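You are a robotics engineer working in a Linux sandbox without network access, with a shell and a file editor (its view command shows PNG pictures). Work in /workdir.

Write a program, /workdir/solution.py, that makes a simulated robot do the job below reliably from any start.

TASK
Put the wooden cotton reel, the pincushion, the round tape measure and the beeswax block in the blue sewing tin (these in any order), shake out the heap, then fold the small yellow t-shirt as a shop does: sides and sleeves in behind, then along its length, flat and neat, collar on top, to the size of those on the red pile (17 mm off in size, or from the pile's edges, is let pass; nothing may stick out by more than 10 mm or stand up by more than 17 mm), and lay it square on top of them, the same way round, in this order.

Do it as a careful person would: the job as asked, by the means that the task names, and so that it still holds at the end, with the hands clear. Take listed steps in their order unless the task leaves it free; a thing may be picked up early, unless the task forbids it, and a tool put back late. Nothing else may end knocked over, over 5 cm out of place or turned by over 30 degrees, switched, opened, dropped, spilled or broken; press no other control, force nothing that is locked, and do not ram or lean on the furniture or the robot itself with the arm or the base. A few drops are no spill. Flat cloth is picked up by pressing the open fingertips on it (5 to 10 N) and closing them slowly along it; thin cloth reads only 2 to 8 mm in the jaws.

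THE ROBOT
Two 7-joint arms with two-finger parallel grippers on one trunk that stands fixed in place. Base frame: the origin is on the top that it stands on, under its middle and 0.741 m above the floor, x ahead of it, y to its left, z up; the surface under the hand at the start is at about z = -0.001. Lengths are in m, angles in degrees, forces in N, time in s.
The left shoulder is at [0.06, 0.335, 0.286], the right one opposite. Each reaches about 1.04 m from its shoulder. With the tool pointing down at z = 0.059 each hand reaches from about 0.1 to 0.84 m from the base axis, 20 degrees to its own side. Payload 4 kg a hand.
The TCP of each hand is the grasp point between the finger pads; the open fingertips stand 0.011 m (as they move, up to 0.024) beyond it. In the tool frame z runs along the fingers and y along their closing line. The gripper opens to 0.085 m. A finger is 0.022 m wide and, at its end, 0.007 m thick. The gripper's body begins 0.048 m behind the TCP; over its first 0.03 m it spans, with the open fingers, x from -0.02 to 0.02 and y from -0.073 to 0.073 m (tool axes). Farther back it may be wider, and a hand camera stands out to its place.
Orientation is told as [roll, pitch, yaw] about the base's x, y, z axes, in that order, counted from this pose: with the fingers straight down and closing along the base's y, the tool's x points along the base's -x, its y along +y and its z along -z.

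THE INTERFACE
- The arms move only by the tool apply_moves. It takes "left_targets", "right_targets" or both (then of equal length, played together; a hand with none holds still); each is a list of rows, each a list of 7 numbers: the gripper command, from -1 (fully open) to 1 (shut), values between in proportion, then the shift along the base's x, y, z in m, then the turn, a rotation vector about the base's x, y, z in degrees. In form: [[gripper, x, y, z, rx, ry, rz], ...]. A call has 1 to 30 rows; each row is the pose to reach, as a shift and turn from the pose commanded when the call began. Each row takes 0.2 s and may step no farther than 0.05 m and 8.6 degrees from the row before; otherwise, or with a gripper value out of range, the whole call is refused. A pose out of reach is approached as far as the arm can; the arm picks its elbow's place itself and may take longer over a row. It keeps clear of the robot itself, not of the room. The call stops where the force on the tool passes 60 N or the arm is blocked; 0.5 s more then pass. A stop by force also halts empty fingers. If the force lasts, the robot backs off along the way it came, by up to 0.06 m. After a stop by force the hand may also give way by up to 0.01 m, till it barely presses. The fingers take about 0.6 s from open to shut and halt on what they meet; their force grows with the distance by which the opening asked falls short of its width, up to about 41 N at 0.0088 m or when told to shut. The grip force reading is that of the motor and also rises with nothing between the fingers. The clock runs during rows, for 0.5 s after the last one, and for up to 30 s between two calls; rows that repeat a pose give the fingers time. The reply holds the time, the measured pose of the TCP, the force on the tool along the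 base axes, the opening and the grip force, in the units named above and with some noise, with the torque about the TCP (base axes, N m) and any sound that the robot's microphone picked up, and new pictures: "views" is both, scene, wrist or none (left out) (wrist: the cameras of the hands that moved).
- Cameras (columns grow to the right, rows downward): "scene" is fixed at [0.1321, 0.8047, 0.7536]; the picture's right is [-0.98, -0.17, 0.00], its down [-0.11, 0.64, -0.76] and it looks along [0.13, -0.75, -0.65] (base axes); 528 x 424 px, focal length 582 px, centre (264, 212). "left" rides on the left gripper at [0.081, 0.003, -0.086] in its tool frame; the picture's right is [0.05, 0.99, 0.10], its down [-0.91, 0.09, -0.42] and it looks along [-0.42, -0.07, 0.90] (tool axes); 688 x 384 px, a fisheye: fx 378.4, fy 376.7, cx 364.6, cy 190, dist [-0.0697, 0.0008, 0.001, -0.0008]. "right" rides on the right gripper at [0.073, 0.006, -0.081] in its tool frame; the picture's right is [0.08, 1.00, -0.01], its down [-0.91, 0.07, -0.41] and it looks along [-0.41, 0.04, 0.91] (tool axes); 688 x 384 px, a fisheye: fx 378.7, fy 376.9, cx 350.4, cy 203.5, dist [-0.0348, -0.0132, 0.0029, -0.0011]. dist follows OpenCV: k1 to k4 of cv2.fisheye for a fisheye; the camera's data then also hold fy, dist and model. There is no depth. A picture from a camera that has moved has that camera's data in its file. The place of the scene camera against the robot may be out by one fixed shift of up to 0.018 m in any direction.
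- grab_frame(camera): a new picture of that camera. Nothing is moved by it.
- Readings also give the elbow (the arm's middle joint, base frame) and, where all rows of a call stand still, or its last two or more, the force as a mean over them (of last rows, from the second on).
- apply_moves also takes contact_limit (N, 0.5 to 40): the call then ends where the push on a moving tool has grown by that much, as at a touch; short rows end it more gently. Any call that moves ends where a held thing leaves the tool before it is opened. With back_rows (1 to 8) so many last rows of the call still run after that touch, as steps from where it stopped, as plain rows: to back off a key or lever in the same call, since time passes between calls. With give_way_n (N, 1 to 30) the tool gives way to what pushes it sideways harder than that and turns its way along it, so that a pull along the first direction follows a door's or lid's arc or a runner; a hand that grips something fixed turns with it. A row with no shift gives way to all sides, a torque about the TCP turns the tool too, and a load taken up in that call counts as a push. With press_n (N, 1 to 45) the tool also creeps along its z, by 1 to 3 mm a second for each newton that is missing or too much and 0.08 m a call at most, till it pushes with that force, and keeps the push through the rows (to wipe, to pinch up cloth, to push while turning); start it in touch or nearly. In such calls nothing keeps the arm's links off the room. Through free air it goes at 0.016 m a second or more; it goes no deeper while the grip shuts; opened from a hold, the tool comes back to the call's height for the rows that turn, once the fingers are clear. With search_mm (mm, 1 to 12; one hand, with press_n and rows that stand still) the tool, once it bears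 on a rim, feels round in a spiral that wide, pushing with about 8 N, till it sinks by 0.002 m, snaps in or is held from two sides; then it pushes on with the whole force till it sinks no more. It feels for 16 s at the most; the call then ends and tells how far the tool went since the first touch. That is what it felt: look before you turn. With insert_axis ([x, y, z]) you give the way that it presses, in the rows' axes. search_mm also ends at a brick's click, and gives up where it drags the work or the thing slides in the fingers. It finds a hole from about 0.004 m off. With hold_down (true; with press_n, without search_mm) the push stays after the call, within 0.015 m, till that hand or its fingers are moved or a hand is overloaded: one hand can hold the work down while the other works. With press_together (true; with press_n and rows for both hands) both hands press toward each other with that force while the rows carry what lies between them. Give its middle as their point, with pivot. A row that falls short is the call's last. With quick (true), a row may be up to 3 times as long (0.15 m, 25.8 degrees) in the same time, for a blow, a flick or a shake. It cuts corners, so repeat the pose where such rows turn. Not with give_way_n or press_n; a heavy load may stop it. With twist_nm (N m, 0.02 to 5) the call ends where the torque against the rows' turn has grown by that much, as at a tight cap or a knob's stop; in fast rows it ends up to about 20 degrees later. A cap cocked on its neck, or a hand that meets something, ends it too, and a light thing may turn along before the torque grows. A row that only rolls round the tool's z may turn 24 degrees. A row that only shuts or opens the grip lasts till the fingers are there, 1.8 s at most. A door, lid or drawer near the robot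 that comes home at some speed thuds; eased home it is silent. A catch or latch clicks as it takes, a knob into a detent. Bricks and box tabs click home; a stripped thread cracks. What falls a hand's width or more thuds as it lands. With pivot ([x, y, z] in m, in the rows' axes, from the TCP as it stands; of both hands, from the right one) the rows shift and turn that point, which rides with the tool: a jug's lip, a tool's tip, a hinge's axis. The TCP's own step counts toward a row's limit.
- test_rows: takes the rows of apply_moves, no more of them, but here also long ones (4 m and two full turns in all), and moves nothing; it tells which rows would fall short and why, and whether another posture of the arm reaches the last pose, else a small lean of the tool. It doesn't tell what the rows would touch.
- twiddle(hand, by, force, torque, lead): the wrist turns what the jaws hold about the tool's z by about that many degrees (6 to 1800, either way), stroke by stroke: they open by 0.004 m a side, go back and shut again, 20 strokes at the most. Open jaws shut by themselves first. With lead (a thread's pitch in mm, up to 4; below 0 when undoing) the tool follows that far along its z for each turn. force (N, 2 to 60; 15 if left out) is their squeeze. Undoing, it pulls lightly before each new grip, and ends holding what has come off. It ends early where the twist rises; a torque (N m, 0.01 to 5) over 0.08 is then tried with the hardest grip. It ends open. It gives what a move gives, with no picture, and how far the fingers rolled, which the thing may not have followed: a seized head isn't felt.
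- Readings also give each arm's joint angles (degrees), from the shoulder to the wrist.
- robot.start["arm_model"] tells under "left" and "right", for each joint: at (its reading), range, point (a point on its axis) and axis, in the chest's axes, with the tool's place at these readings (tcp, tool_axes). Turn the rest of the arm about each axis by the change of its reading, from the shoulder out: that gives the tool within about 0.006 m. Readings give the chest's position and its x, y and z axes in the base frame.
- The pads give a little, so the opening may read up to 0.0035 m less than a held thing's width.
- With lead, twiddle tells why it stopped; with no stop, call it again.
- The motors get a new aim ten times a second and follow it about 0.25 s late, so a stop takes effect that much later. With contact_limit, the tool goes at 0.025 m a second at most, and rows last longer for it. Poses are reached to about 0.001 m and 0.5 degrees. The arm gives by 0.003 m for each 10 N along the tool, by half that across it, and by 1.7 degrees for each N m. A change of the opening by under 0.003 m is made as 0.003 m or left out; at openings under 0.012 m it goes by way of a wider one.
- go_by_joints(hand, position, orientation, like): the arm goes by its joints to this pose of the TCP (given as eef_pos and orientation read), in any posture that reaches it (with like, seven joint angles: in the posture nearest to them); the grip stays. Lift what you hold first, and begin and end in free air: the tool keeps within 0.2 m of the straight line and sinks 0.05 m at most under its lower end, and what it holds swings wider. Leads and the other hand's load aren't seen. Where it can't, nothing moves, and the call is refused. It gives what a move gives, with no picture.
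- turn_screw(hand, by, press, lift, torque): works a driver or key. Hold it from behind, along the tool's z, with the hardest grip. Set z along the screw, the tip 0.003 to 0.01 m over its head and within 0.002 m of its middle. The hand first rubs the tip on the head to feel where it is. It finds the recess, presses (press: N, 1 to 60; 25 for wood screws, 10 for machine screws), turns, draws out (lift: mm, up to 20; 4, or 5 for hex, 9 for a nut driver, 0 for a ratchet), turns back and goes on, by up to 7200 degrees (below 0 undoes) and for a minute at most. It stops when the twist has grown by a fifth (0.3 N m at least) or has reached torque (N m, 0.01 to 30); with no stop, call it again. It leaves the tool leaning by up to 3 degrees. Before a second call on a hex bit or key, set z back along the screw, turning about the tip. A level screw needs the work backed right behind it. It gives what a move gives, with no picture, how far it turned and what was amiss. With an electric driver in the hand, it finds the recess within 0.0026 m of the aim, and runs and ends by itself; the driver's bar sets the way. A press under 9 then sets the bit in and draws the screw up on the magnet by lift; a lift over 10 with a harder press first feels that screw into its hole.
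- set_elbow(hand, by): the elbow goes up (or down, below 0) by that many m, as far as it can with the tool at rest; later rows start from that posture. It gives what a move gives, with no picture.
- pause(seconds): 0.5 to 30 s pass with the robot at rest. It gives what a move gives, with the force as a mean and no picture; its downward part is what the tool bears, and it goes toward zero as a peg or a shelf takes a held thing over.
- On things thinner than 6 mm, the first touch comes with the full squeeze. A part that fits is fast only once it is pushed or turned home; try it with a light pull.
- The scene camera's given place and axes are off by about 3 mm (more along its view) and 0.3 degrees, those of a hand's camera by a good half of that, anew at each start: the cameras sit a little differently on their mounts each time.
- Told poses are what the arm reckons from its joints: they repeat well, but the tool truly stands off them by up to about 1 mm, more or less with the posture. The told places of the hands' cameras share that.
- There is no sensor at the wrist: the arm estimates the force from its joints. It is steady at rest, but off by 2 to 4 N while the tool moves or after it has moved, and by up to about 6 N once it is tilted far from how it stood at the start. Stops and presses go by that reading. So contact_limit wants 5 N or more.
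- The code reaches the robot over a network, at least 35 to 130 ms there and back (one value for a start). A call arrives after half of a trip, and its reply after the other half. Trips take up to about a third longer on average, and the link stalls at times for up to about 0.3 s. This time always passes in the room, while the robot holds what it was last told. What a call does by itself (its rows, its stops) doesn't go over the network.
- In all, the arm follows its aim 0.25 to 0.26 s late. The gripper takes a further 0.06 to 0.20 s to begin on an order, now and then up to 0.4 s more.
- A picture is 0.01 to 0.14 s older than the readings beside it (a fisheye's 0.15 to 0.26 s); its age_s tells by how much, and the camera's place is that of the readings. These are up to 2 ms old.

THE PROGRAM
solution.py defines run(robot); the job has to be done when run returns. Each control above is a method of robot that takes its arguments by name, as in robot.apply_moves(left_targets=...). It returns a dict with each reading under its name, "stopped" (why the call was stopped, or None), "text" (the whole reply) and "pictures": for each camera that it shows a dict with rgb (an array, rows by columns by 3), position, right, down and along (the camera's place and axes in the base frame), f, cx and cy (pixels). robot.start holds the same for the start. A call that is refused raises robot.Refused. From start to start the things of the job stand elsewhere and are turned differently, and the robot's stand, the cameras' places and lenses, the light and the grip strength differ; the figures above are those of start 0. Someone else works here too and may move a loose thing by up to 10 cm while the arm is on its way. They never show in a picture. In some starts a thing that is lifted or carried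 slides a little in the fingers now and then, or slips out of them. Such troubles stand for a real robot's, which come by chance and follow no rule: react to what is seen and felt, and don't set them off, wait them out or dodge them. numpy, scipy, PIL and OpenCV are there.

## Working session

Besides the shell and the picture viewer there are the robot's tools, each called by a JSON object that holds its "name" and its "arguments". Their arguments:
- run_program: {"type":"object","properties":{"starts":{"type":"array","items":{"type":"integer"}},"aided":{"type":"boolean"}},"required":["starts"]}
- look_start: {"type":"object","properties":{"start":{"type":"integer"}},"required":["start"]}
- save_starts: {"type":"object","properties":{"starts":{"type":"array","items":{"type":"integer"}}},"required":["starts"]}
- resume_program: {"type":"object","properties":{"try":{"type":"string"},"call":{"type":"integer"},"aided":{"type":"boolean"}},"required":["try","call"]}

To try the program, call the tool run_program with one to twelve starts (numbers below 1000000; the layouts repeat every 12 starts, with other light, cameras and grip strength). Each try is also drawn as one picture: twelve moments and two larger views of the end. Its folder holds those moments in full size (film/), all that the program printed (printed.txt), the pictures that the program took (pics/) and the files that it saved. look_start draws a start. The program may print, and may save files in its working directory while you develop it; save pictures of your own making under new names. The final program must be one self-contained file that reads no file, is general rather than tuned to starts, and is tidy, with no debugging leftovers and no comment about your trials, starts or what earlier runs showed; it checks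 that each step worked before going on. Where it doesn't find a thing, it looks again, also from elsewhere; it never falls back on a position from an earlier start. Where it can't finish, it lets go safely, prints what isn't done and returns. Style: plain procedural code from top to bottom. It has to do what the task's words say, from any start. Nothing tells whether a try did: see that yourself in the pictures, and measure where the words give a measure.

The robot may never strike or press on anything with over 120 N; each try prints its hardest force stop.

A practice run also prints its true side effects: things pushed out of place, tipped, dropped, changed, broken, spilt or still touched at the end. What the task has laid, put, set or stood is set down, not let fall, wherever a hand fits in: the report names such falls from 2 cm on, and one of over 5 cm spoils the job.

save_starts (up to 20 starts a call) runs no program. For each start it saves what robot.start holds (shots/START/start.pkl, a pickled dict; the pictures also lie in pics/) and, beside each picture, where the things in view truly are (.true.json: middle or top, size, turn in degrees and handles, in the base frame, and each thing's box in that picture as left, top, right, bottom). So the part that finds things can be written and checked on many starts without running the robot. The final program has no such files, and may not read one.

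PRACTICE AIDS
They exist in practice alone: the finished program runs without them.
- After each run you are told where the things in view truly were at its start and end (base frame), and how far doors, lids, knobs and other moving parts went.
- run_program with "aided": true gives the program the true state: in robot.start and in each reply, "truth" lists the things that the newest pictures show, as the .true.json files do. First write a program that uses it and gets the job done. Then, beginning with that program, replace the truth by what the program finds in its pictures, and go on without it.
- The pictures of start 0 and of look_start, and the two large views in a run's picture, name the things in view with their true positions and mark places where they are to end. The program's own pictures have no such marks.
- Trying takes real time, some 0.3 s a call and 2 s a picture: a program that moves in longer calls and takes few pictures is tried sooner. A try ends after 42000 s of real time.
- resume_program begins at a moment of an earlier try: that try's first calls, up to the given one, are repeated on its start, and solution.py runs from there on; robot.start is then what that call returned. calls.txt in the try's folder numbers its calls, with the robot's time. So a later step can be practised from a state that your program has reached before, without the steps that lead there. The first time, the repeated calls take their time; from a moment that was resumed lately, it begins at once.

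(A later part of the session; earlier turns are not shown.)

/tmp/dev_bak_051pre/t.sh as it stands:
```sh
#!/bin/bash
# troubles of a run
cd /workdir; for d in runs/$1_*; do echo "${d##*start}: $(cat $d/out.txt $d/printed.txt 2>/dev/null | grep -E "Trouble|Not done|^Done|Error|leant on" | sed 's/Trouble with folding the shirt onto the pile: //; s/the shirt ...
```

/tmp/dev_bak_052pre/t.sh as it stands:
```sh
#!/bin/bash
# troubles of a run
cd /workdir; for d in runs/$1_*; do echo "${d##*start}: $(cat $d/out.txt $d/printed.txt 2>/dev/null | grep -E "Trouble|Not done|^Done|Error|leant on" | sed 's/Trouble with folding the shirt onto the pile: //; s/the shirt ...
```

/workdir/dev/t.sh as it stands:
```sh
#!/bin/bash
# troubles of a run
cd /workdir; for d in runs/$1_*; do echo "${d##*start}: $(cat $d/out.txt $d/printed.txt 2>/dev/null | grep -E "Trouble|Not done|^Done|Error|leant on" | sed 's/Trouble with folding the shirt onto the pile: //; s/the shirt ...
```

{"name": "run_program", "arguments": {"starts": [120,121,122,123,124,125,126,127,128,129,130,131], "aided": true}}

```text
start 120: the program ran to its end; ended at 735 s after 263 calls; force stops 0; side effects: none; picture: runs/055_start120/film.png
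truly, at the start (base frame, m): wooden cotton reel middle [0.423, 0.25, 0.025], turned 168.0 degrees; blue sewing tin inside top [0.415, 0.13, 0.008], turned 97.0 degrees; pincushion middle [0.454, 0.296, 0.024], turned 8.0 degrees; round tape measure middle [0.363, 0.304, 0.013], turned -3.0 degrees; beeswax block middle [0.333, 0.249, 0.014], turned 60.0 degrees; small yellow t-shirt middle [0.125, 0.166, 0.024], its own corners (two of the hem, then the upper outer ends) [[0.135, 0.086, -0.006], [0.121, 0.158, -0.006], [0.223, 0.223, -0.006], [0.051, 0.104, -0.006]], the middle of its top edge [0.142, 0.253, -0.002], 21% lying open; blue sewing tin middle [0.415, 0.13, 0.021], turned 97.0 degrees; mending board middle [0.407, 0.199, -0.002], turned -83.0 degrees; blue shorts middle [0.279, 0.853, 0.045], its own corners (two of the hem, then the upper outer ends) [[0.284, 0.915, 0.014], [0.205, 0.836, 0.014], [0.178, 0.845, 0.038], [0.262, 0.952, 0.017]], the middle of its top edge [0.204, 0.811, 0.058], 19% lying open; wicker basket middle [0.272, 0.846, 0.03], turned 35.0 degrees; dark willow basket middle [0.402, -0.233, 0.03], turned 14.0 degrees
truly, at the end (base frame, m): wooden cotton reel middle [0.444, 0.172, 0.029], turned 168.0 degrees; blue sewing tin inside top [0.41, 0.127, 0.008], turned 97.0 degrees; pincushion middle [0.375, 0.158, 0.028], turned 9.0 degrees; round tape measure middle [0.387, 0.1, 0.017], turned -3.0 degrees; beeswax block middle [0.447, 0.1, 0.018], turned 97.0 degrees; small yellow t-shirt middle [0.074, 0.527, 0.046], its own corners (two of the hem, then the upper outer ends) [[0.182, 0.523, 0.044], [0.172, 0.507, 0.044], [0.057, 0.493, 0.047], [0.082, 0.476, 0.047]], the middle of its top edge [0.176, 0.507, 0.046], 25%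 lying open; dark willow basket middle [0.402, -0.233, 0.03], turned 14.0 degrees; blue sewing tin middle [0.41, 0.127, 0.021], turned 97.0 degrees; folded red t-shirt middle [0.08, 0.527, 0.024], turned -99.0 degrees; mending board middle [0.397, 0.194, -0.002], turned -86.0 degrees

start 121: the program ran to its end; ended at 888 s after 298 calls; force stops 0; side effects: none; picture: runs/055_start121/film.png
truly, at the start (base frame, m): wooden cotton reel middle [0.469, 0.173, 0.024], turned -149.0 degrees; blue sewing tin inside top [0.49, 0.042, 0.007], turned 107.0 degrees; pincushion middle [0.472, 0.23, 0.023], turned 50.0 degrees; round tape measure middle [0.393, 0.204, 0.012], turned -54.0 degrees; beeswax block middle [0.424, 0.135, 0.013], turned 85.0 degrees; small yellow t-shirt middle [0.168, 0.163, 0.023], its own corners (two of the hem, then the upper outer ends) [[0.149, 0.084, -0.007], [0.162, 0.157, -0.007], [0.28, 0.183, -0.007], [0.078, 0.129, -0.007]], the middle of its top edge [0.213, 0.239, -0.003], 21% lying open; blue sewing tin middle [0.49, 0.042, 0.02], turned 107.0 degrees; mending board middle [0.469, 0.109, -0.003], turned -73.0 degrees; dark willow basket middle [0.391, -0.208, 0.029], turned 12.0 degrees; blue shorts middle [0.417, 0.742, 0.044], its own corners (two of the hem, then the upper outer ends) [[0.432, 0.802, 0.013], [0.341, 0.737, 0.013], [0.316, 0.751, 0.037], [0.416, 0.843, 0.016]], the middle of its top edge [0.336, 0.712, 0.057], 19% lying open; wicker basket middle [0.409, 0.736, 0.029], turned 25.0 degrees
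truly, at the end (base frame, m): wooden cotton reel middle [0.516, 0.083, 0.028], turned -119.0 degrees; blue sewing tin inside top [0.49, 0.034, 0.007], turned 107.0 degrees; pincushion middle [0.453, 0.059, 0.027], turned 51.0 degrees; round tape measure middle [0.473, -0.006, 0.016], turned -54.0 degrees; beeswax block middle [0.538, 0.013, 0.017], turned 108.0 degrees; small yellow t-shirt middle [0.103, 0.542, 0.044], its own corners (two of the hem, then the upper outer ends) [[0.213, 0.547, 0.041], [0.205, 0.509, 0.043], [0.1, 0.542, 0.045], [0.114, 0.48, 0.046]], the middle of its top edge [0.205, 0.516, 0.045], 26% lying open; folded red t-shirt middle [0.111, 0.539, 0.023], turned -98.0 degrees; folded red t-shirt middle [0.112, 0.529, 0.002], turned -100.0 degrees

start 122: the program ran to its end; ended at 804 s after 303 calls; force stops 0; side effects: none; picture: runs/055_start122/film.png
truly, at the start (base frame, m): wooden cotton reel middle [0.481, 0.24, 0.027], turned 55.0 degrees; blue sewing tin inside top [0.45, 0.138, 0.01], turned -84.0 degrees; pincushion middle [0.45, 0.32, 0.026], turned -138.0 degrees; round tape measure middle [0.371, 0.301, 0.015], turned 22.0 degrees; beeswax block middle [0.368, 0.236, 0.016], turned 25.0 degrees; small yellow t-shirt middle [0.153, 0.093, 0.027], its own corners (two of the hem, then the upper outer ends) [[0.177, 0.015, -0.003], [0.151, 0.084, -0.003], [0.242, 0.165, -0.004], [0.091, 0.02, -0.004]], the middle of its top edge [0.155, 0.182, 0.001], 21% lying open; blue sewing tin middle [0.45, 0.138, 0.024], turned -84.0 degrees; mending board middle [0.439, 0.198, 0.001], turned -78.0 degrees; dark willow basket middle [0.403, -0.25, 0.033], turned -20.0 degrees; folded red t-shirt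 middle [0.128, 0.543, 0.027], turned -96.0 degrees; folded red t-shirt middle [0.129, 0.531, 0.005], turned -98.0 degrees
truly, at the end (base frame, m): wooden cotton reel middle [0.48, 0.179, 0.031], turned 53.0 degrees; blue sewing tin inside top [0.448, 0.137, 0.01], turned -84.0 degrees; pincushion middle [0.416, 0.166, 0.03], turned -136.0 degrees; round tape measure middle [0.424, 0.103, 0.019], turned 23.0 degrees; beeswax block middle [0.489, 0.114, 0.02], turned 8.0 degrees; small yellow t-shirt middle [0.129, 0.544, 0.049], its own corners (two of the hem, then the upper outer ends) [[0.244, 0.563, 0.045], [0.214, 0.517, 0.045], [0.149, 0.47, 0.051], [0.13, 0.504, 0.057]], the middle of its top edge [0.227, 0.552, 0.048], 26% lying open; blue sewing tin middle [0.448, 0.137, 0.024], turned -84.0 degrees; folded red t-shirt middle [0.131, 0.543, 0.027], turned -98.0 degrees; mending board middle [0.428, 0.19, 0.001], turned -76.0 degrees; folded red t-shirt middle [0.136, 0.53, 0.005], turned -98.0 degrees

start 123: the program ran to its end; ended at 804 s after 298 calls; force stops 0; side effects: none; picture: runs/055_start123/film.png
truly, at the start (base frame, m): wooden cotton reel middle [0.513, 0.202, 0.029], turned 99.0 degrees; blue sewing tin inside top [0.463, 0.102, 0.012], turned 91.0 degrees; pincushion middle [0.515, 0.264, 0.028], turned -179.0 degrees; round tape measure middle [0.406, 0.274, 0.017], turned 10.0 degrees; beeswax block middle [0.405, 0.215, 0.018], turned -171.0 degrees; small yellow t-shirt middle [0.214, 0.087, 0.028], its own corners (two of the hem, then the upper outer ends) [[0.209, 0.006, -0.002], [0.208, 0.08, -0.002], [0.321, 0.125, -0.002], [0.13, 0.04, -0.002]], the middle of its top edge [0.246, 0.17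, 0.002], 21% lying open; blue sewing tin middle [0.463, 0.102, 0.025], turned 91.0 degrees; mending board middle [0.452, 0.16, 0.002], turned -90.0 degrees; folded red t-shirt middle [0.205, 0.502, 0.028], turned -85.0 degrees; blue shorts middle [0.353, 0.772, 0.049], its own corners (two of the hem, then the upper outer ends) [[0.408, 0.801, 0.018], [0.299, 0.825, 0.018], [0.292, 0.853, 0.042], [0.428, 0.839, 0.021]], the middle of its top edge [0.277, 0.812, 0.062], 20% lying open; dark willow basket middle [0.346, -0.235, 0.034], turned 30.0 degrees; folded red t-shirt middle [0.209, 0.503, 0.007], turned -86.0 degrees; wicker basket middle [0.343, 0.773, 0.034], turned -23.0 degrees
truly, at the end (base frame, m): wooden cotton reel middle [0.495, 0.145, 0.033], turned 103.0 degrees; blue sewing tin inside top [0.46, 0.107, 0.012], turned 91.0 degrees; pincushion middle [0.426, 0.141, 0.032], turned -180.0 degrees; round tape measure middle [0.428, 0.081, 0.021], turned 10.0 degrees; beeswax block middle [0.495, 0.082, 0.022], turned 179.0 degrees; small yellow t-shirt middle [0.193, 0.5, 0.049], its own corners (two of the hem, then the upper outer ends) [[0.283, 0.535, 0.046], [0.253, 0.483, 0.046], [0.23, 0.531, 0.053], [0.213, 0.444, 0.051]], the middle of its top edge [0.304, 0.533, 0.04], 28% lying open; folded red t-shirt middle [0.2, 0.503, 0.028], turned -86.0 degrees; folded red t-shirt middle [0.205, 0.503, 0.007], turned -87.0 degrees

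start 124: the program ran to its end; ended at 1096 s after 383 calls; force stops 0; side effects: none; picture: runs/055_start124/film.png
truly, at the start (base frame, m): wooden cotton reel middle [0.48, -0.374, 0.024], turned -80.0 degrees; blue sewing tin inside top [0.448, -0.483, 0.007], turned 88.0 degrees; pincushion middle [0.503, -0.293, 0.023], turned -141.0 degrees; round tape measure middle [0.422, -0.298, 0.012], turned -178.0 degrees; beeswax block middle [0.394, -0.371, 0.013], turned -83.0 degrees; small yellow t-shirt middle [0.158, -0.46, 0.024], its own corners (two of the hem, then the upper outer ends) [[0.159, -0.541, -0.006], [0.154, -0.467, -0.006], [0.263, -0.415, -0.007], [0.078, -0.513, -0.007]], the middle of its top edge [0.184, -0.375, -0.002], 21% lying open; blue sewing tin middle [0.448, -0.483, 0.021], turned 88.0 degrees; mending board middle [0.45, -0.413, -0.002], turned -92.0 degrees; dark willow basket middle [0.284, -0.821, 0.03], turned 0.0 degrees; folded red t-shirt middle [0.201, -0.106, 0.024], turned -79.0 degrees; blue shorts middle [0.388, 0.218, 0.044], its own corners (two of the hem, then the upper outer ends) [[0.399, 0.28, 0.014], [0.312, 0.209, 0.014], [0.286, 0.221, 0.038], [0.38, 0.319, 0.017]], the middle of its top edge [0.309, 0.184, 0.058], 19% lying open; folded red t-shirt middle [0.205, -0.105, 0.002], turned -80.0 degrees
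truly, at the end (base frame, m): wooden cotton reel middle [0.484, -0.452, 0.028], turned -78.0 degrees; blue sewing tin inside top [0.446, -0.481, 0.007], turned 89.0 degrees; pincushion middle [0.415, -0.447, 0.027], turned -140.0 degrees; round tape measure middle [0.416, -0.509, 0.016], turned -152.0 degrees; beeswax block middle [0.483, -0.512, 0.017], turned -91.0 degrees; small yellow t-shirt middle [0.185, -0.104, 0.047], its own corners (two of the hem, then the upper outer ends) [[0.245, -0.062, 0.04], [0.239, -0.144, 0.044], [0.217, -0.021, 0.05], [0.207, -0.16, 0.057]], the middle of its top edge [0.306, -0.099, 0.036], 26% lying open; folded red t-shirt middle [0.196, -0.105, 0.024], turned -83.0 degrees; folded red t-shirt middle [0.203, -0.102, 0.002], turned -82.0 degrees; blue shorts middle [0.388, 0.218, 0.044], its own corners (two of the hem, then the upper outer ends) [[0.399, 0.28, 0.014], [0.312, 0.209, 0.014], [0.286, 0.221, 0.038], [0.38, 0.319, 0.017]], the middle of its top edge [0.309, 0.184, 0.058], 19% lying open; wicker basket middle [0.38, 0.212, 0.03], turned 29.0 degrees

start 125: the program ran to its end; ended at 715 s after 257 calls; force stops 0; side effects: none; picture: runs/055_start125/film.png
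truly, at the start (base frame, m): wooden cotton reel middle [0.493, 0.154, 0.022], turned 51.0 degrees; blue sewing tin inside top [0.452, 0.039, 0.005], turned 84.0 degrees; pincushion middle [0.533, 0.203, 0.021], turned 24.0 degrees; round tape measure middle [0.419, 0.219, 0.01], turned 4.0 degrees; beeswax block middle [0.435, 0.147, 0.011], turned -155.0 degrees; small yellow t-shirt middle [0.152, 0.1, 0.022], its own corners (two of the hem, then the upper outer ends) [[0.172, 0.021, -0.009], [0.15, 0.092, -0.009], [0.243, 0.169, -0.009], [0.087, 0.03, -0.009]], the middle of its top edge [0.158, 0.189, -0.004], 21% lying open; blue sewing tin middle [0.452, 0.039, 0.019], turned 84.0 degrees; mending board middle [0.459, 0.108, -0.004], turned -96.0 degrees; folded red t-shirt middle [0.179, 0.505, 0.021], turned -104.0 degrees; folded red t-shirt middle [0.179, 0.497, 0.0], turned -105.0 degrees
truly, at the end (base frame, m): wooden cotton reel middle [0.409, 0.014, 0.026], turned 96.0 degrees; blue sewing tin inside top [0.449, 0.039, 0.005], turned 83.0 degrees; pincushion middle [0.474, 0.007, 0.025], turned 23.0 degrees; round tape measure middle [0.482, 0.071, 0.014], turned 3.0 degrees; beeswax block middle [0.417, 0.081, 0.015], turned 174.0 degrees; small yellow t-shirt middle [0.18, 0.501, 0.043], its own corners (two of the hem, then the upper outer ends) [[0.292, 0.487, 0.044], [0.274, 0.453, 0.041], [0.166, 0.414, 0.05], [0.149, 0.51, 0.039]], the middle of its top edge [0.284, 0.501, 0.046], 26% lying open; folded red t-shirt middle [0.179, 0.505, 0.021], turned -104.0 degrees; blue sewing tin middle [0.449, 0.039, 0.019], turned 83.0 degrees; dark willow basket middle [0.339, -0.324, 0.028], turned -1.0 degrees; folded red t-shirt middle [0.179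, 0.497, 0.0], turned -105.0 degrees; mending board middle [0.459, 0.108, -0.004], turned -96.0 degrees

start 126: the program ran to its end; ended at 992 s after 364 calls; force stops 1, the hardest at 60 N; side effects: none; picture: runs/055_start126/film.png
truly, at the start (base frame, m): wooden cotton reel middle [0.471, 0.147, 0.026], turned 156.0 degrees; blue sewing tin inside top [0.478, 0.024, 0.009], turned 124.0 degrees; pincushion middle [0.439, 0.198, 0.025], turned 138.0 degrees; round tape measure middle [0.38, 0.166, 0.014], turned 160.0 degrees; beeswax block middle [0.386, 0.081, 0.015], turned -141.0 degrees; small yellow t-shirt middle [0.184, 0.113, 0.026], its own corners (two of the hem, then the upper outer ends) [[0.181, 0.032, -0.004], [0.18, 0.105, -0.004], [0.292, 0.151, -0.005], [0.102, 0.064, -0.005]], the middle of its top edge [0.217, 0.196, -0.001], 21% lying open; blue sewing tin middle [0.478, 0.024, 0.023], turned 124.0 degrees; mending board middle [0.452, 0.078, 0.0], turned -67.0 degrees; folded red t-shirt middle [0.171, 0.513, 0.025], turned -82.0 degrees; folded red t-shirt middle [0.176, 0.515, 0.004], turned -84.0 degrees
truly, at the end (base frame, m): wooden cotton reel middle [0.496, 0.081, 0.03], turned 157.0 degrees; blue sewing tin inside top [0.481, 0.032, 0.009], turned 125.0 degrees; pincushion middle [0.439, 0.038, 0.029], turned 93.0 degrees; round tape measure middle [0.475, -0.006, 0.018], turned 160.0 degrees; beeswax block middle [0.53, 0.03, 0.019], turned -145.0 degrees; small yellow t-shirt middle [0.17, 0.526, 0.047], its own corners (two of the hem, then the upper outer ends) [[0.258, 0.546, 0.045], [0.265, 0.503, 0.045], [0.204, 0.591, 0.052], [0.205, 0.476, 0.048]], the middle of its top edge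 [0.271, 0.519, 0.048], 25% lying open; blue sewing tin middle [0.481, 0.032, 0.023], turned 125.0 degrees; mending board middle [0.45, 0.076, 0.0], turned -67.0 degrees; folded red t-shirt middle [0.171, 0.523, 0.025], turned -85.0 degrees

start 127: the program ran to its end; ended at 951 s after 373 calls; force stops 0; side effects: none; picture: runs/055_start127/film.png
truly, at the start (base frame, m): wooden cotton reel middle [0.332, 0.143, 0.029], turned 35.0 degrees; blue sewing tin inside top [0.395, 0.043, 0.012], turned 142.0 degrees; pincushion middle [0.247, 0.173, 0.028], turned 81.0 degrees; round tape measure middle [0.21, 0.102, 0.017], turned 67.0 degrees; beeswax block middle [0.285, 0.079, 0.018], turned -70.0 degrees; small yellow t-shirt middle [0.171, -0.161, 0.029], its own corners (two of the hem, then the upper outer ends) [[0.237, -0.208, -0.001], [0.174, -0.169, -0.001], [0.196, -0.05, -0.002], [0.167, -0.257, -0.002]], the middle of its top edge [0.117, -0.091, 0.003], 21% lying open; blue sewing tin middle [0.395, 0.043, 0.026], turned 142.0 degrees; mending board middle [0.33, 0.077, 0.003], turned -33.0 degrees; dark willow basket middle [0.517, -0.305, 0.035], turned 36.0 degrees
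truly, at the end (base frame, m): wooden cotton reel middle [0.396, 0.087, 0.033], turned 36.0 degrees; blue sewing tin inside top [0.396, 0.039, 0.012], turned 142.0 degrees; pincushion middle [0.351, 0.034, 0.032], turned 81.0 degrees; round tape measure middle [0.403, -0.005, 0.021], turned 66.0 degrees; beeswax block middle [0.446, 0.046, 0.022], turned -38.0 degrees; small yellow t-shirt middle [-0.114, 0.151, 0.049], its own corners (two of the hem, then the upper outer ends) [[-0.066, 0.251, 0.047], [-0.056, 0.202, 0.05], [-0.105, 0.192, 0.044], [-0.05, 0.111, 0.049]], the middle of its top edge [-0.05, 0.245, 0.05], 27% lying open; folded red t-shirt middle [-0.113, 0.154, 0.028], turned -43.0 degrees; folded red t-shirt middle [-0.107, 0.16, 0.007], turned -44.0 degrees; blue shorts middle [-0.23, 0.429, 0.049], its own corners (two of the hem, then the upper outer ends) [[-0.21, 0.488, 0.018], [-0.305, 0.43, 0.019], [-0.33, 0.446, 0.043], [-0.223, 0.53, 0.022]], the middle of its top edge [-0.313, 0.406, 0.063], 19% lying open

start 128: the program ran to its end; ended at 686 s after 290 calls; force stops 0; side effects: none; picture: runs/055_start128/film.png
truly, at the start (base frame, m): wooden cotton reel middle [0.518, -0.006, 0.027], turned -38.0 degrees; blue sewing tin inside top [0.421, -0.092, 0.01], turned 76.0 degrees; pincushion middle [0.519, 0.073, 0.026], turned 48.0 degrees; round tape measure middle [0.454, 0.085, 0.015], turned 134.0 degrees; beeswax block middle [0.406, 0.021, 0.016], turned -32.0 degrees; small yellow t-shirt middle [0.178, -0.023, 0.027], its own corners (two of the hem, then the upper outer ends) [[0.179, -0.104, -0.003], [0.174, -0.031, -0.003], [0.283, 0.022, -0.004], [0.098, -0.076, -0.004]], the middle of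 its top edge [0.205, 0.061, 0.001], 21% lying open; blue sewing tin middle [0.421, -0.092, 0.024], turned 76.0 degrees; mending board middle [0.451, -0.027, 0.001], turned -110.0 degrees; folded red t-shirt middle [0.273, 0.348, 0.026], turned -115.0 degrees; folded red t-shirt middle [0.271, 0.339, 0.005], turned -117.0 degrees; dark willow basket middle [0.268, -0.4, 0.033], turned -14.0 degrees
truly, at the end (base frame, m): wooden cotton reel middle [0.386, -0.113, 0.031], turned -39.0 degrees; blue sewing tin inside top [0.426, -0.09, 0.01], turned 75.0 degrees; pincushion middle [0.455, -0.133, 0.03], turned 92.0 degrees; round tape measure middle [0.474, -0.073, 0.019], turned 133.0 degrees; beeswax block middle [0.404, -0.051, 0.02], turned -16.0 degrees; small yellow t-shirt middle [0.268, 0.346, 0.048], its own corners (two of the hem, then the upper outer ends) [[0.38, 0.322, 0.048], [0.349, 0.29, 0.046], [0.3, 0.383, 0.046], [0.253, 0.279, 0.05]], the middle of its top edge [0.351, 0.284, 0.048], 27% lying open; folded red t-shirt middle [0.273, 0.348, 0.026], turned -115.0 degrees; folded red t-shirt middle [0.271, 0.339, 0.005], turned -117.0 degrees

start 129: the program ran to its end; ended at 741 s after 266 calls; force stops 0; side effects: none; picture: runs/055_start129/film.png
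truly, at the start (base frame, m): wooden cotton reel middle [0.418, 0.3, 0.029], turned 77.0 degrees; blue sewing tin inside top [0.415, 0.177, 0.012], turned 111.0 degrees; pincushion middle [0.396, 0.352, 0.028], turned 87.0 degrees; round tape measure middle [0.289, 0.313, 0.017], turned -104.0 degrees; beeswax block middle [0.313, 0.256, 0.018], turned -174.0 degrees; small yellow t-shirt middle [0.102, 0.154, 0.029], its own corners (two of the hem, then the upper outer ends) [[0.108, 0.073, -0.002], [0.098, 0.146, -0.002], [0.204, 0.205, -0.002], [0.026, 0.096, -0.002]], the middle of its top edge [0.124, 0.24, 0.002], 21% lying open; blue sewing tin middle [0.415, 0.177, 0.026], turned 111.0 degrees; mending board middle [0.386, 0.233, 0.003], turned -65.0 degrees; dark willow basket middle [0.348, -0.216, 0.035], turned -11.0 degrees
truly, at the end (base frame, m): wooden cotton reel middle [0.441, 0.221, 0.033], turned 76.0 degrees; blue sewing tin inside top [0.42, 0.177, 0.012], turned 111.0 degrees; pincushion middle [0.378, 0.198, 0.032], turned 87.0 degrees; round tape measure middle [0.402, 0.142, 0.021], turned -104.0 degrees; beeswax block middle [0.465, 0.167, 0.022], turned -160.0 degrees; small yellow t-shirt middle [-0.018, 0.5, 0.05], its own corners (two of the hem, then the upper outer ends) [[0.095, 0.536, 0.053], [0.07, 0.509, 0.053], [-0.007, 0.456, 0.049], [-0.009, 0.452, 0.06]], the middle of its top edge [0.075, 0.534, 0.049], 26% lying open; folded red t-shirt middle [-0.011, 0.503, 0.028], turned -77.0 degrees; dark willow basket middle [0.348, -0.216, 0.035], turned -11.0 degrees; folded red t-shirt middle [-0.005, 0.5, 0.007], turned -78.0 degrees; blue sewing tin middle [0.42, 0.177, 0.026], turned 111.0 degrees

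start 130: the program ran to its end; ended at 719 s after 267 calls; force stops 0; side effects: none; picture: runs/055_start130/film.png
truly, at the start (base frame, m): wooden cotton reel middle [0.477, 0.137, 0.027], turned 13.0 degrees; blue sewing tin inside top [0.41, 0.017, 0.01], turned 88.0 degrees; pincushion middle [0.461, 0.19, 0.026], turned -15.0 degrees; round tape measure middle [0.365, 0.191, 0.015], turned -57.0 degrees; beeswax block middle [0.37, 0.135, 0.016], turned -159.0 degrees; small yellow t-shirt middle [0.171, 0.076, 0.027], its own corners (two of the hem, then the upper outer ends) [[0.16, -0.005, -0.003], [0.165, 0.069, -0.003], [0.281, 0.105, -0.004], [0.084, 0.035, -0.004]], the middle of its top edge [0.21, 0.155, 0.001], 21% lying open; blue sewing tin middle [0.41, 0.017, 0.024], turned 88.0 degrees; mending board middle [0.413, 0.087, 0.001], turned -92.0 degrees; folded red t-shirt middle [0.191, 0.504, 0.026], turned -100.0 degrees; dark willow basket middle [0.314, -0.279, 0.033], turned -8.0 degrees; folded red t-shirt middle [0.192, 0.496, 0.005], turned -101.0 degrees
truly, at the end (base frame, m): wooden cotton reel middle [0.371, -0.014, 0.031], turned 12.0 degrees; blue sewing tin inside top [0.408, 0.014, 0.01], turned 87.0 degrees; pincushion middle [0.437, -0.019, 0.03], turned -17.0 degrees; round tape measure middle [0.441, 0.045, 0.019], turned -58.0 degrees; beeswax block middle [0.374, 0.045, 0.02], turned -93.0 degrees; small yellow t-shirt middle [0.181, 0.506, 0.048], its own corners (two of the hem, then the upper outer ends) [[0.283, 0.506, 0.047], [0.265, 0.466, 0.047], [0.174, 0.444, 0.046], [0.18, 0.456, 0.059]], the middle of its top edge [0.29, 0.487, 0.042], 26% lying open; blue sewing tin middle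 [0.408, 0.014, 0.024], turned 87.0 degrees; mending board middle [0.413, 0.087, 0.001], turned -92.0 degrees; folded red t-shirt middle [0.191, 0.504, 0.026], turned -100.0 degrees; folded red t-shirt middle [0.192, 0.496, 0.005], turned -101.0 degrees

start 131: the program ran to its end; ended at 1190 s after 397 calls; force stops 0; side effects: none; picture: runs/055_start131/film.png
truly, at the start (base frame, m): wooden cotton reel middle [0.36, 0.068, 0.024], turned -79.0 degrees; blue sewing tin inside top [0.39, -0.043, 0.007], turned -46.0 degrees; pincushion middle [0.321, 0.126, 0.023], turned -8.0 degrees; round tape measure middle [0.247, 0.062, 0.012], turned 72.0 degrees; beeswax block middle [0.304, 0.023, 0.013], turned 53.0 degrees; small yellow t-shirt middle [0.094, -0.114, 0.023], its own corners (two of the hem, then the upper outer ends) [[0.133, -0.186, -0.007], [0.094, -0.123, -0.007], [0.167, -0.026, -0.007], [0.048, -0.198, -0.007]], the middle of its top edge [0.079, -0.027, -0.002], 21% lying open; blue sewing tin middle [0.39, -0.043, 0.02], turned -46.0 degrees; mending board middle [0.352, 0.013, -0.003], turned -48.0 degrees; dark willow basket middle [0.471, -0.372, 0.029], turned 4.0 degrees
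truly, at the end (base frame, m): wooden cotton reel middle [0.394, 0.009, 0.028], turned -79.0 degrees; blue sewing tin inside top [0.389, -0.043, 0.007], turned -46.0 degrees; pincushion middle [0.345, -0.04, 0.027], turned 6.0 degrees; round tape measure middle [0.39, -0.085, 0.016], turned 28.0 degrees; beeswax block middle [0.437, -0.035, 0.017], turned 44.0 degrees; small yellow t-shirt middle [-0.089, 0.168, 0.045], its own corners (two of the hem, then the upper outer ends) [[-0.034, 0.257, 0.045], [-0.007, 0.201, 0.041], [-0.069, 0.239, 0.046], [-0.054, 0.119, 0.046]], the middle of its top edge [-0.013, 0.247, 0.038], 25% lying open; folded red t-shirt middle [-0.085, 0.173, 0.023], turned -53.0 degrees; folded red t-shirt middle [-0.079, 0.176, 0.002], turned -56.0 degrees; blue shorts middle [-0.178, 0.475, 0.044], its own corners (two of the hem, then the upper outer ends) [[-0.14, 0.525, 0.013], [-0.249, 0.5, 0.013], [-0.267, 0.523, 0.037], [-0.139, 0.568, 0.016]], the middle of its top edge [-0.264, 0.48, 0.057], 20% lying open
```

```bash
cd /workdir && dev/t.sh 055 && cat dev/res.py | head -40 && grep -n -B6 -A6 "!!.*60 N\|!!.*force" runs/055_start126/out.txt | cut -c1-220 | head -60
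```

```text
120: Done.;
121: Done.;
122: Done.;
123: Done.;
124: Done.;
125: Done.;
126: Done.;
127: Done.;
128: Done.;
129: Done.;
130: Done.;
131: Done.;
"""res.py RUN...: observer pictures, top view with the pile's edges, and stereo height map"""
exec(open('/workdir/dev/off.py').read())
ims=[];names=[]
def stereo(ms,pile,lo=0.036):
    global CELL
    CELL=0.00125; hs=lo+np.arange(0,0.074,0.002); cost=[]; rgbs=[]
    for h in hs:
        m=[rgb_map([p],pile,0.16,h).astype(np.float32) for p in ms]; rgbs.append((m[0]+m[1])/2)
        g=[np.log(x+20) for x in m]; g=[cv2.GaussianBlur(x,(0,0),0.7)-cv2.GaussianBlur(x,(0,0),4) for x in g]
        B=lambda x:cv2.GaussianBlur(x.sum(2),(0,0),4)
        cost.append(sum(B(a*b)/np.sqrt(B(a**2)*B(b**2)+1e-12) for a,b in itertools.combinations(g,2)))
    k=ndimage.gaussian_filter(np.array(cost),(0.5,1.6,1.6)).argmax(0); H=hs[k]-lo-0.006
    im=rgb_map(ms,pile,0.16,lo+0.02)
    y=yellowness({'rgb':im})>0.22; o=outline_of(y); y=filled(o,0.16)
    hm=np.ascontiguousarray(cv2.applyColorMap(np.clip(H/0.05*255,0,255).astype(np.uint8),cv2.COLORMAP_JET)[...,::-1]*y[...,None])
    for a in (im,hm): cv2.rectangle(a,(128-71,128-86),(128+71,128+86),(255,255,255),1)
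    CELL=0.002
    return im[::-1,::-1],hm[::-1,::-1],o,np.percentile(H[cv2.erode(y.astype(np.uint8),disc(8))>0],[50,90,99.7])
if __name__=='__main__':
  for r in sys.argv[1:]:
    sh=load(r); pile=st['pile'].copy()
    ms=[p for p in sh if (p.get('group') or 0)<0]
    red=sorted([t for p in sh[-40:] for t in p["truth"] or [] if "red t" in t["name"] and t["centre"][2]-st["table_z"]>0.02],key=lambda t:0)
    if red: pile=np.r_[red[-1]["centre"][:2],pile[2]+wrap(red[-1]["yaw"]+90-pile[2],180)]
    for k in range(0,len(ms),3):
        im,hm,o,H=stereo(ms[k:k+3],pile)
        print(r,'extent',o.min(0),o.max(0),'H med/90/max',H,[round(t['top_z']-st['table_z']-0.042,3) for t in ms[k]['truth'] or [] if 'yellow' in t['name']])
        ims+=[im,hm]; names+=[r,'']
  tiles(ims,6,names)
139-[122] go_by 5s t 302.8 +6.9 | r [0.58  0.123 0.125] lean 0 gap 0.0348 F [-0.6, -0.1, 0.0] q [42, 63, 3, 30, -3, 87, -112]
140-[123] apply 1s t 303.7 +0.9 | l [0.314 0.352 0.045] lean 8 gap 0.04 F [0.6, -1.2, 0.4] q [-5, 26, 0, 132, 0, 31, 1] | r [0.58  0.125 0.045] lean 0 gap 0.0396 F [-0.5, 0.8, -1.5] q [41, 66, 0, 38, -1, 76, -113]
141-[124] apply 17s t 306.0 +2.3 | l [0.314 0.352 0.004] lean 8 gap 0.04 F [-1.9, -2.0, -0.5] q [-5, 33, 0, 134, 0, 21, 0] | r [0.579 0.123 0.002] lean 0 gap 0.0396 F [-0.2, 0.8, 1.2] q [41, 69, 1, 41, 0, 71, -112]
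142-[125] apply 76s t 309.0 +3.0 | l [ 0.315  0.333 -0.003] lean 8 gap 0.0022 F [-2.0, 1.0, 8.9] q [-1, 34, 1, 134, -2, 20, -3] | r [ 0.563  0.119 -0.004] lean 0 gap 0.0022 F [0.8, 1.0, 8.1] q [42, 66, 1, 48, -1, 66, -11
143-[126] apply 157s t 315.7 +6.7 | l [0.208 0.276 0.321] lean 0 gap 0.0022 F [-0.8, -0.2, -1.0] q [-4, -22, -13, 115, -5, 86, 74] | r [ 0.254 -0.064  0.318] lean 0 gap 0.0022 F [-0.4, -0.5, 0.5] q [53, 3, 0, 97, 0, 80, 
144-[127] apply 80s t 319.3 +3.6 | l [0.538 0.323 0.006] lean 0 gap 0.0022 F [1.0, -2.1, 0.6] q [-4, 44, -8, 99, 9, 38, 74] | r [ 0.583 -0.018  0.008] lean 0 gap 0.0022 F [1.0, -0.6, 2.3] q [33, 56, 5, 68, -5, 57, -110]
145:    !! stopped in row 14 (right hand): the force on the tool passed its limit at 60 N (the readings are from after the stop); the commanded pose is now the measured one
146-[128] apply 29s t 320.5 +1.2 | l [0.538 0.323 0.006] lean 0 gap 0.0352 F [0.5, -1.6, 0.6] q [-4, 44, -8, 99, 9, 38, 74] | r [ 0.583 -0.018  0.007] lean 1 gap 0.0352 F [1.5, -0.4, 1.7] q [33, 57, 5, 68, -5, 57, -110]
147-[129] apply 24s t 321.9 +1.4 | l [0.537 0.324 0.127] lean 0 gap 0.0352 F [0.1, -1.1, 0.3] q [-6, 32, -11, 94, 7, 55, 75] | r [ 0.582 -0.018  0.128] lean 0 gap 0.0352 F [0.1, 0.8, 1.5] q [34, 48, 6, 62, -5, 70, -110]
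148-[130] go_by 2s t 324.4 +2.5 | l [0.363 0.274 0.35 ] lean 11 gap 0.0352 F [-1.1, -1.4, 0.6] q [-8, -2, -7, 97, -11, 84, 44]
149-[131] go_by 1s t 325.8 +1.4 | l [0.364 0.221 0.469] lean 25 gap 0.0352 F [-0.8, 1.3, -2.6] q [-4, -10, 0, 88, -22, 90, 31]
150-[132] snap#27 left  top 0.02 open 0.93 own [[0.246, -0.048, 0.0], [0.203, 0.264, 0.001], [0.515, 0.375, 0.002], [0.558, -0.086, -0.004]] neck [0.626, 0.159, -0.004]
151-[133] go_by 5s t 331.3 +5.5 | l [0.335 0.303 0.491] lean 14 gap 0.0352 F [0.2, -2.1, 0.6] q [-5, -12, -1, 80, -8, 100, -60]
```

```bash
cd /workdir && python3 dev/res.py 055.120 055.121 055.122 055.123 055.124 055.125 055.126 055.127 055.128 055.129 055.130 055.131
```

```text
055.120 extent [-0.114 -0.081] [0.106 0.085] H med/90/max [0.018 0.028 0.05 ] [np.float64(0.035)]
055.121 extent [-0.118 -0.084] [0.105 0.095] H med/90/max [0.018 0.026 0.062] [np.float64(0.032)]
055.122 extent [-0.114 -0.092] [0.111 0.098] H med/90/max [0.018 0.028 0.066] [np.float64(0.034)]
055.123 extent [-0.11  -0.099] [0.122 0.092] H med/90/max [0.016 0.024 0.066] [np.float64(0.03)]
055.124 extent [-0.115 -0.095] [0.122 0.094] H med/90/max [0.018 0.026 0.034] [np.float64(0.038)]
055.125 extent [-0.111 -0.101] [0.114 0.089] H med/90/max [0.018 0.028 0.066] [np.float64(0.036)]
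055.126 extent [-0.111 -0.09 ] [0.113 0.094] H med/90/max [0.014 0.022 0.04 ] [np.float64(0.035)]
055.127 extent [-0.114 -0.098] [0.119 0.094] H med/90/max [0.014 0.022 0.066] [np.float64(0.031)]
055.128 extent [-0.106 -0.099] [0.115 0.086] H med/90/max [0.02  0.028 0.066] [np.float64(0.03)]
055.129 extent [-0.116 -0.089] [0.109 0.094] H med/90/max [0.016 0.024 0.028] [np.float64(0.032)]
055.130 extent [-0.12  -0.089] [0.11  0.095] H med/90/max [0.02  0.028 0.066] [np.float64(0.03)]
055.131 extent [-0.113 -0.092] [0.119 0.09 ] H med/90/max [0.018 0.03  0.066] [np.float64(0.028)]
```

View /workdir/pics/a.png

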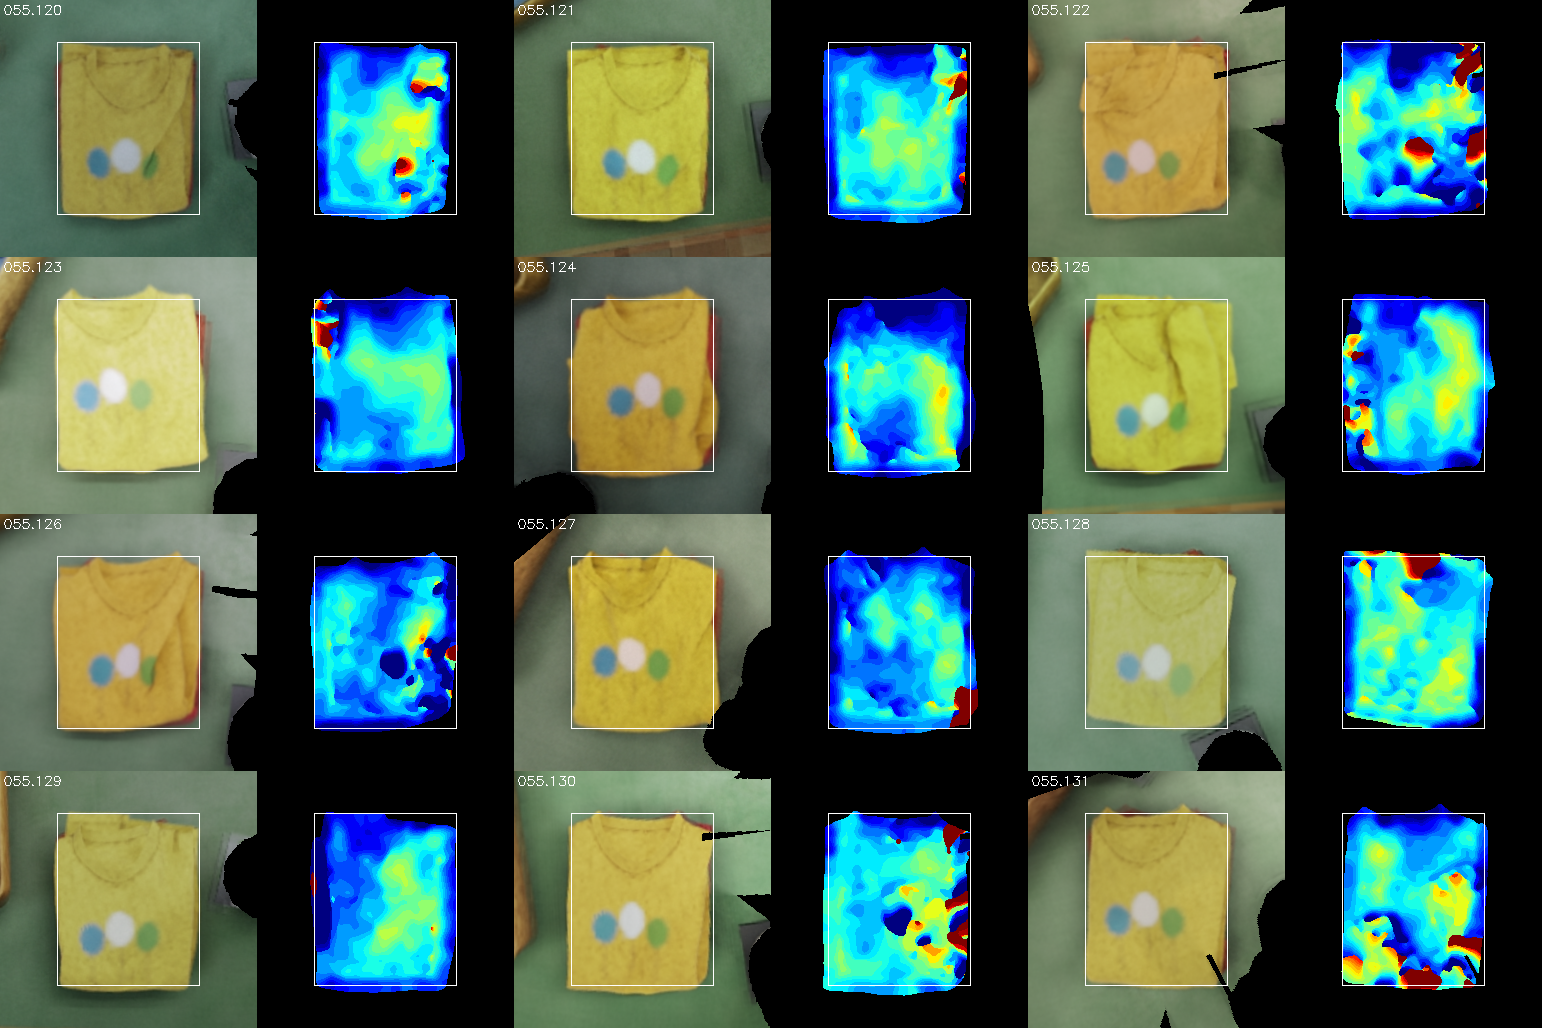

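```bash
cd /workdir && cat dev/off.py dev/at.py; grep -n "^BOARD\|^PILE\|^TIP\|^TIN\|^FINGER" dev/[a-g]_*.py; sed -n '125,129p' runs/055_start126/calls.txt | cut -c1-900; ls runs/055_start126
```

```text
"""offline access to the solution's functions"""
import sys,pickle,glob,os,json
from PIL import Image
for _f in ('a_motion','b_vision','c_room','d_things','e_cloth','f_pile','g_job','y_params'):
    if os.path.exists(f'/workdir/dev/{_f}.py'): exec(compile(open(f'/workdir/dev/{_f}.py').read(),f'/workdir/dev/{_f}.py','exec'))
np.set_printoptions(precision=3,suppress=True,linewidth=200)
_s=pickle.load(open('/workdir/shots/0/start.pkl','rb')); read_arms(_s)
def folder(r): return sorted(glob.glob('/workdir/runs/'+r.replace('.','_start')) or glob.glob(f'/workdir/runs/{r}*'))[-1]
def load(r):
    d=folder(r); s=pickle.load(open(d+'/st.pkl','rb')); s.pop('arm',None); s['boxes'].pop('tin',None); st.update(s)
    sh=pickle.load(open(d+'/shots.pkl','rb'))
    for p in sh:
        if p['cam']!='scene' and 'hidden' not in p:
            use(p); p['hidden']=robot_in(p,p['cam'])
    return sh
def use(p):
    st['now']=p['reading']; st['gap']=p.get('gap') or {h:jaw(h) for h in HANDS}
def tiles(ims,cols=None,names=None):
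    ims=[np.ascontiguousarray(i if i.ndim==3 else np.dstack([i]*3)).astype(np.uint8) for i in ims]
    for i,n in zip(ims,names or []): cv2.putText(i,str(n),(3,14),0,0.45,(255,255,255),1)
    cols=cols or min(len(ims),max(1,1600//ims[0].shape[1]))
    while len(ims)%cols: ims.append(0*ims[0])
    Image.fromarray(np.vstack([np.hstack(ims[k:k+cols]) for k in range(0,len(ims),cols)])).save('/workdir/pics/a.png')
def rgb_map(ps,frame,reach,h):
    return np.dstack([from_above(ps,lambda p:p['rgb'][...,i],frame,reach,h)[0] for i in range(3)]).astype(np.uint8)
def cloth_at(sh,call,frame,h=0.004,back=6):
    ps=[p for p in sh if call-back<=p['call']<=call]; use(ps[-1]); st['cloth'],known=cloth_map(ps,frame,h); return outline_of(st['cloth'])
_src=open('/workdir/dev/z_dev.py').read(); exec(_src[_src.index('def why'):]); log=print
import re
def groups_of(r):
    sh=load(r); groups=[]; cur=[]
    for l in open(folder(r)+'/out.txt'):
        if ' apply ' in l or l.startswith('## see_pile'): cur=[]
        m=re.search(r'snap#(\d+)',l)
        if m: cur.append(sh[int(m[1])])
        if l.startswith('## see_cloth') and cur: groups.append(cur); cur=[]
    return groups
def shirt(ps): return [x for p in ps for x in p['truth'] or [] if 'yellow' in x['name']][0]
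def T(u,v,h=0): return out_of(st['table'],(u,v),h)
"""at.py reach scale cols RUN.START:call,call ... : maps of the see_cloth groups that end at these calls"""
import sys,subprocess,re,glob
args=[]
for a in sys.argv[4:]:
    r,cs=a.split(':'); calls=[]; cur=None
    for l in open('/workdir/runs/'+r.replace('.','_start')+'/out.txt'):
        if ' apply ' in l or l.startswith('## see_pile'): cur=None
        m=re.search(r'\[(\d+)\] snap#',l)
        if m: cur=int(m[1])
        if l.startswith('## see_cloth') and cur: calls.append(cur); cur=None
    args.append(r+':'+','.join(str(min(range(len(calls)),key=lambda i:abs(calls[i]-int(c)))) for c in cs.split(',')))
subprocess.run(['python3','/workdir/dev/sc.py',sys.argv[1],sys.argv[2],'c'+sys.argv[3],*args])
dev/a_motion.py:14:FINGER = 0.022                      # width of a finger
dev/a_motion.py:15:TIP = 0.024                         # from the TCP to the shut fingertips
dev/c_room.py:5:BOARD = (0.29, 0.19, 0.011)         # sizes: length, width, height
dev/c_room.py:6:TIN, TIN_FLOOR, TIN_FULL = (0.17, 0.14, 0.035), 0.004, 0.046
dev/c_room.py:7:PILE = (0.22, 0.182, 0.042)
125 309.0 s apply_moves
126 315.7 s apply_moves
127 319.3 s apply_moves
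128 320.5 s apply_moves
129 321.9 s apply_moves
calls.txt
film
film.png
out.txt
pics
printed.txt
shots.pkl
solution.py
st.pkl
```

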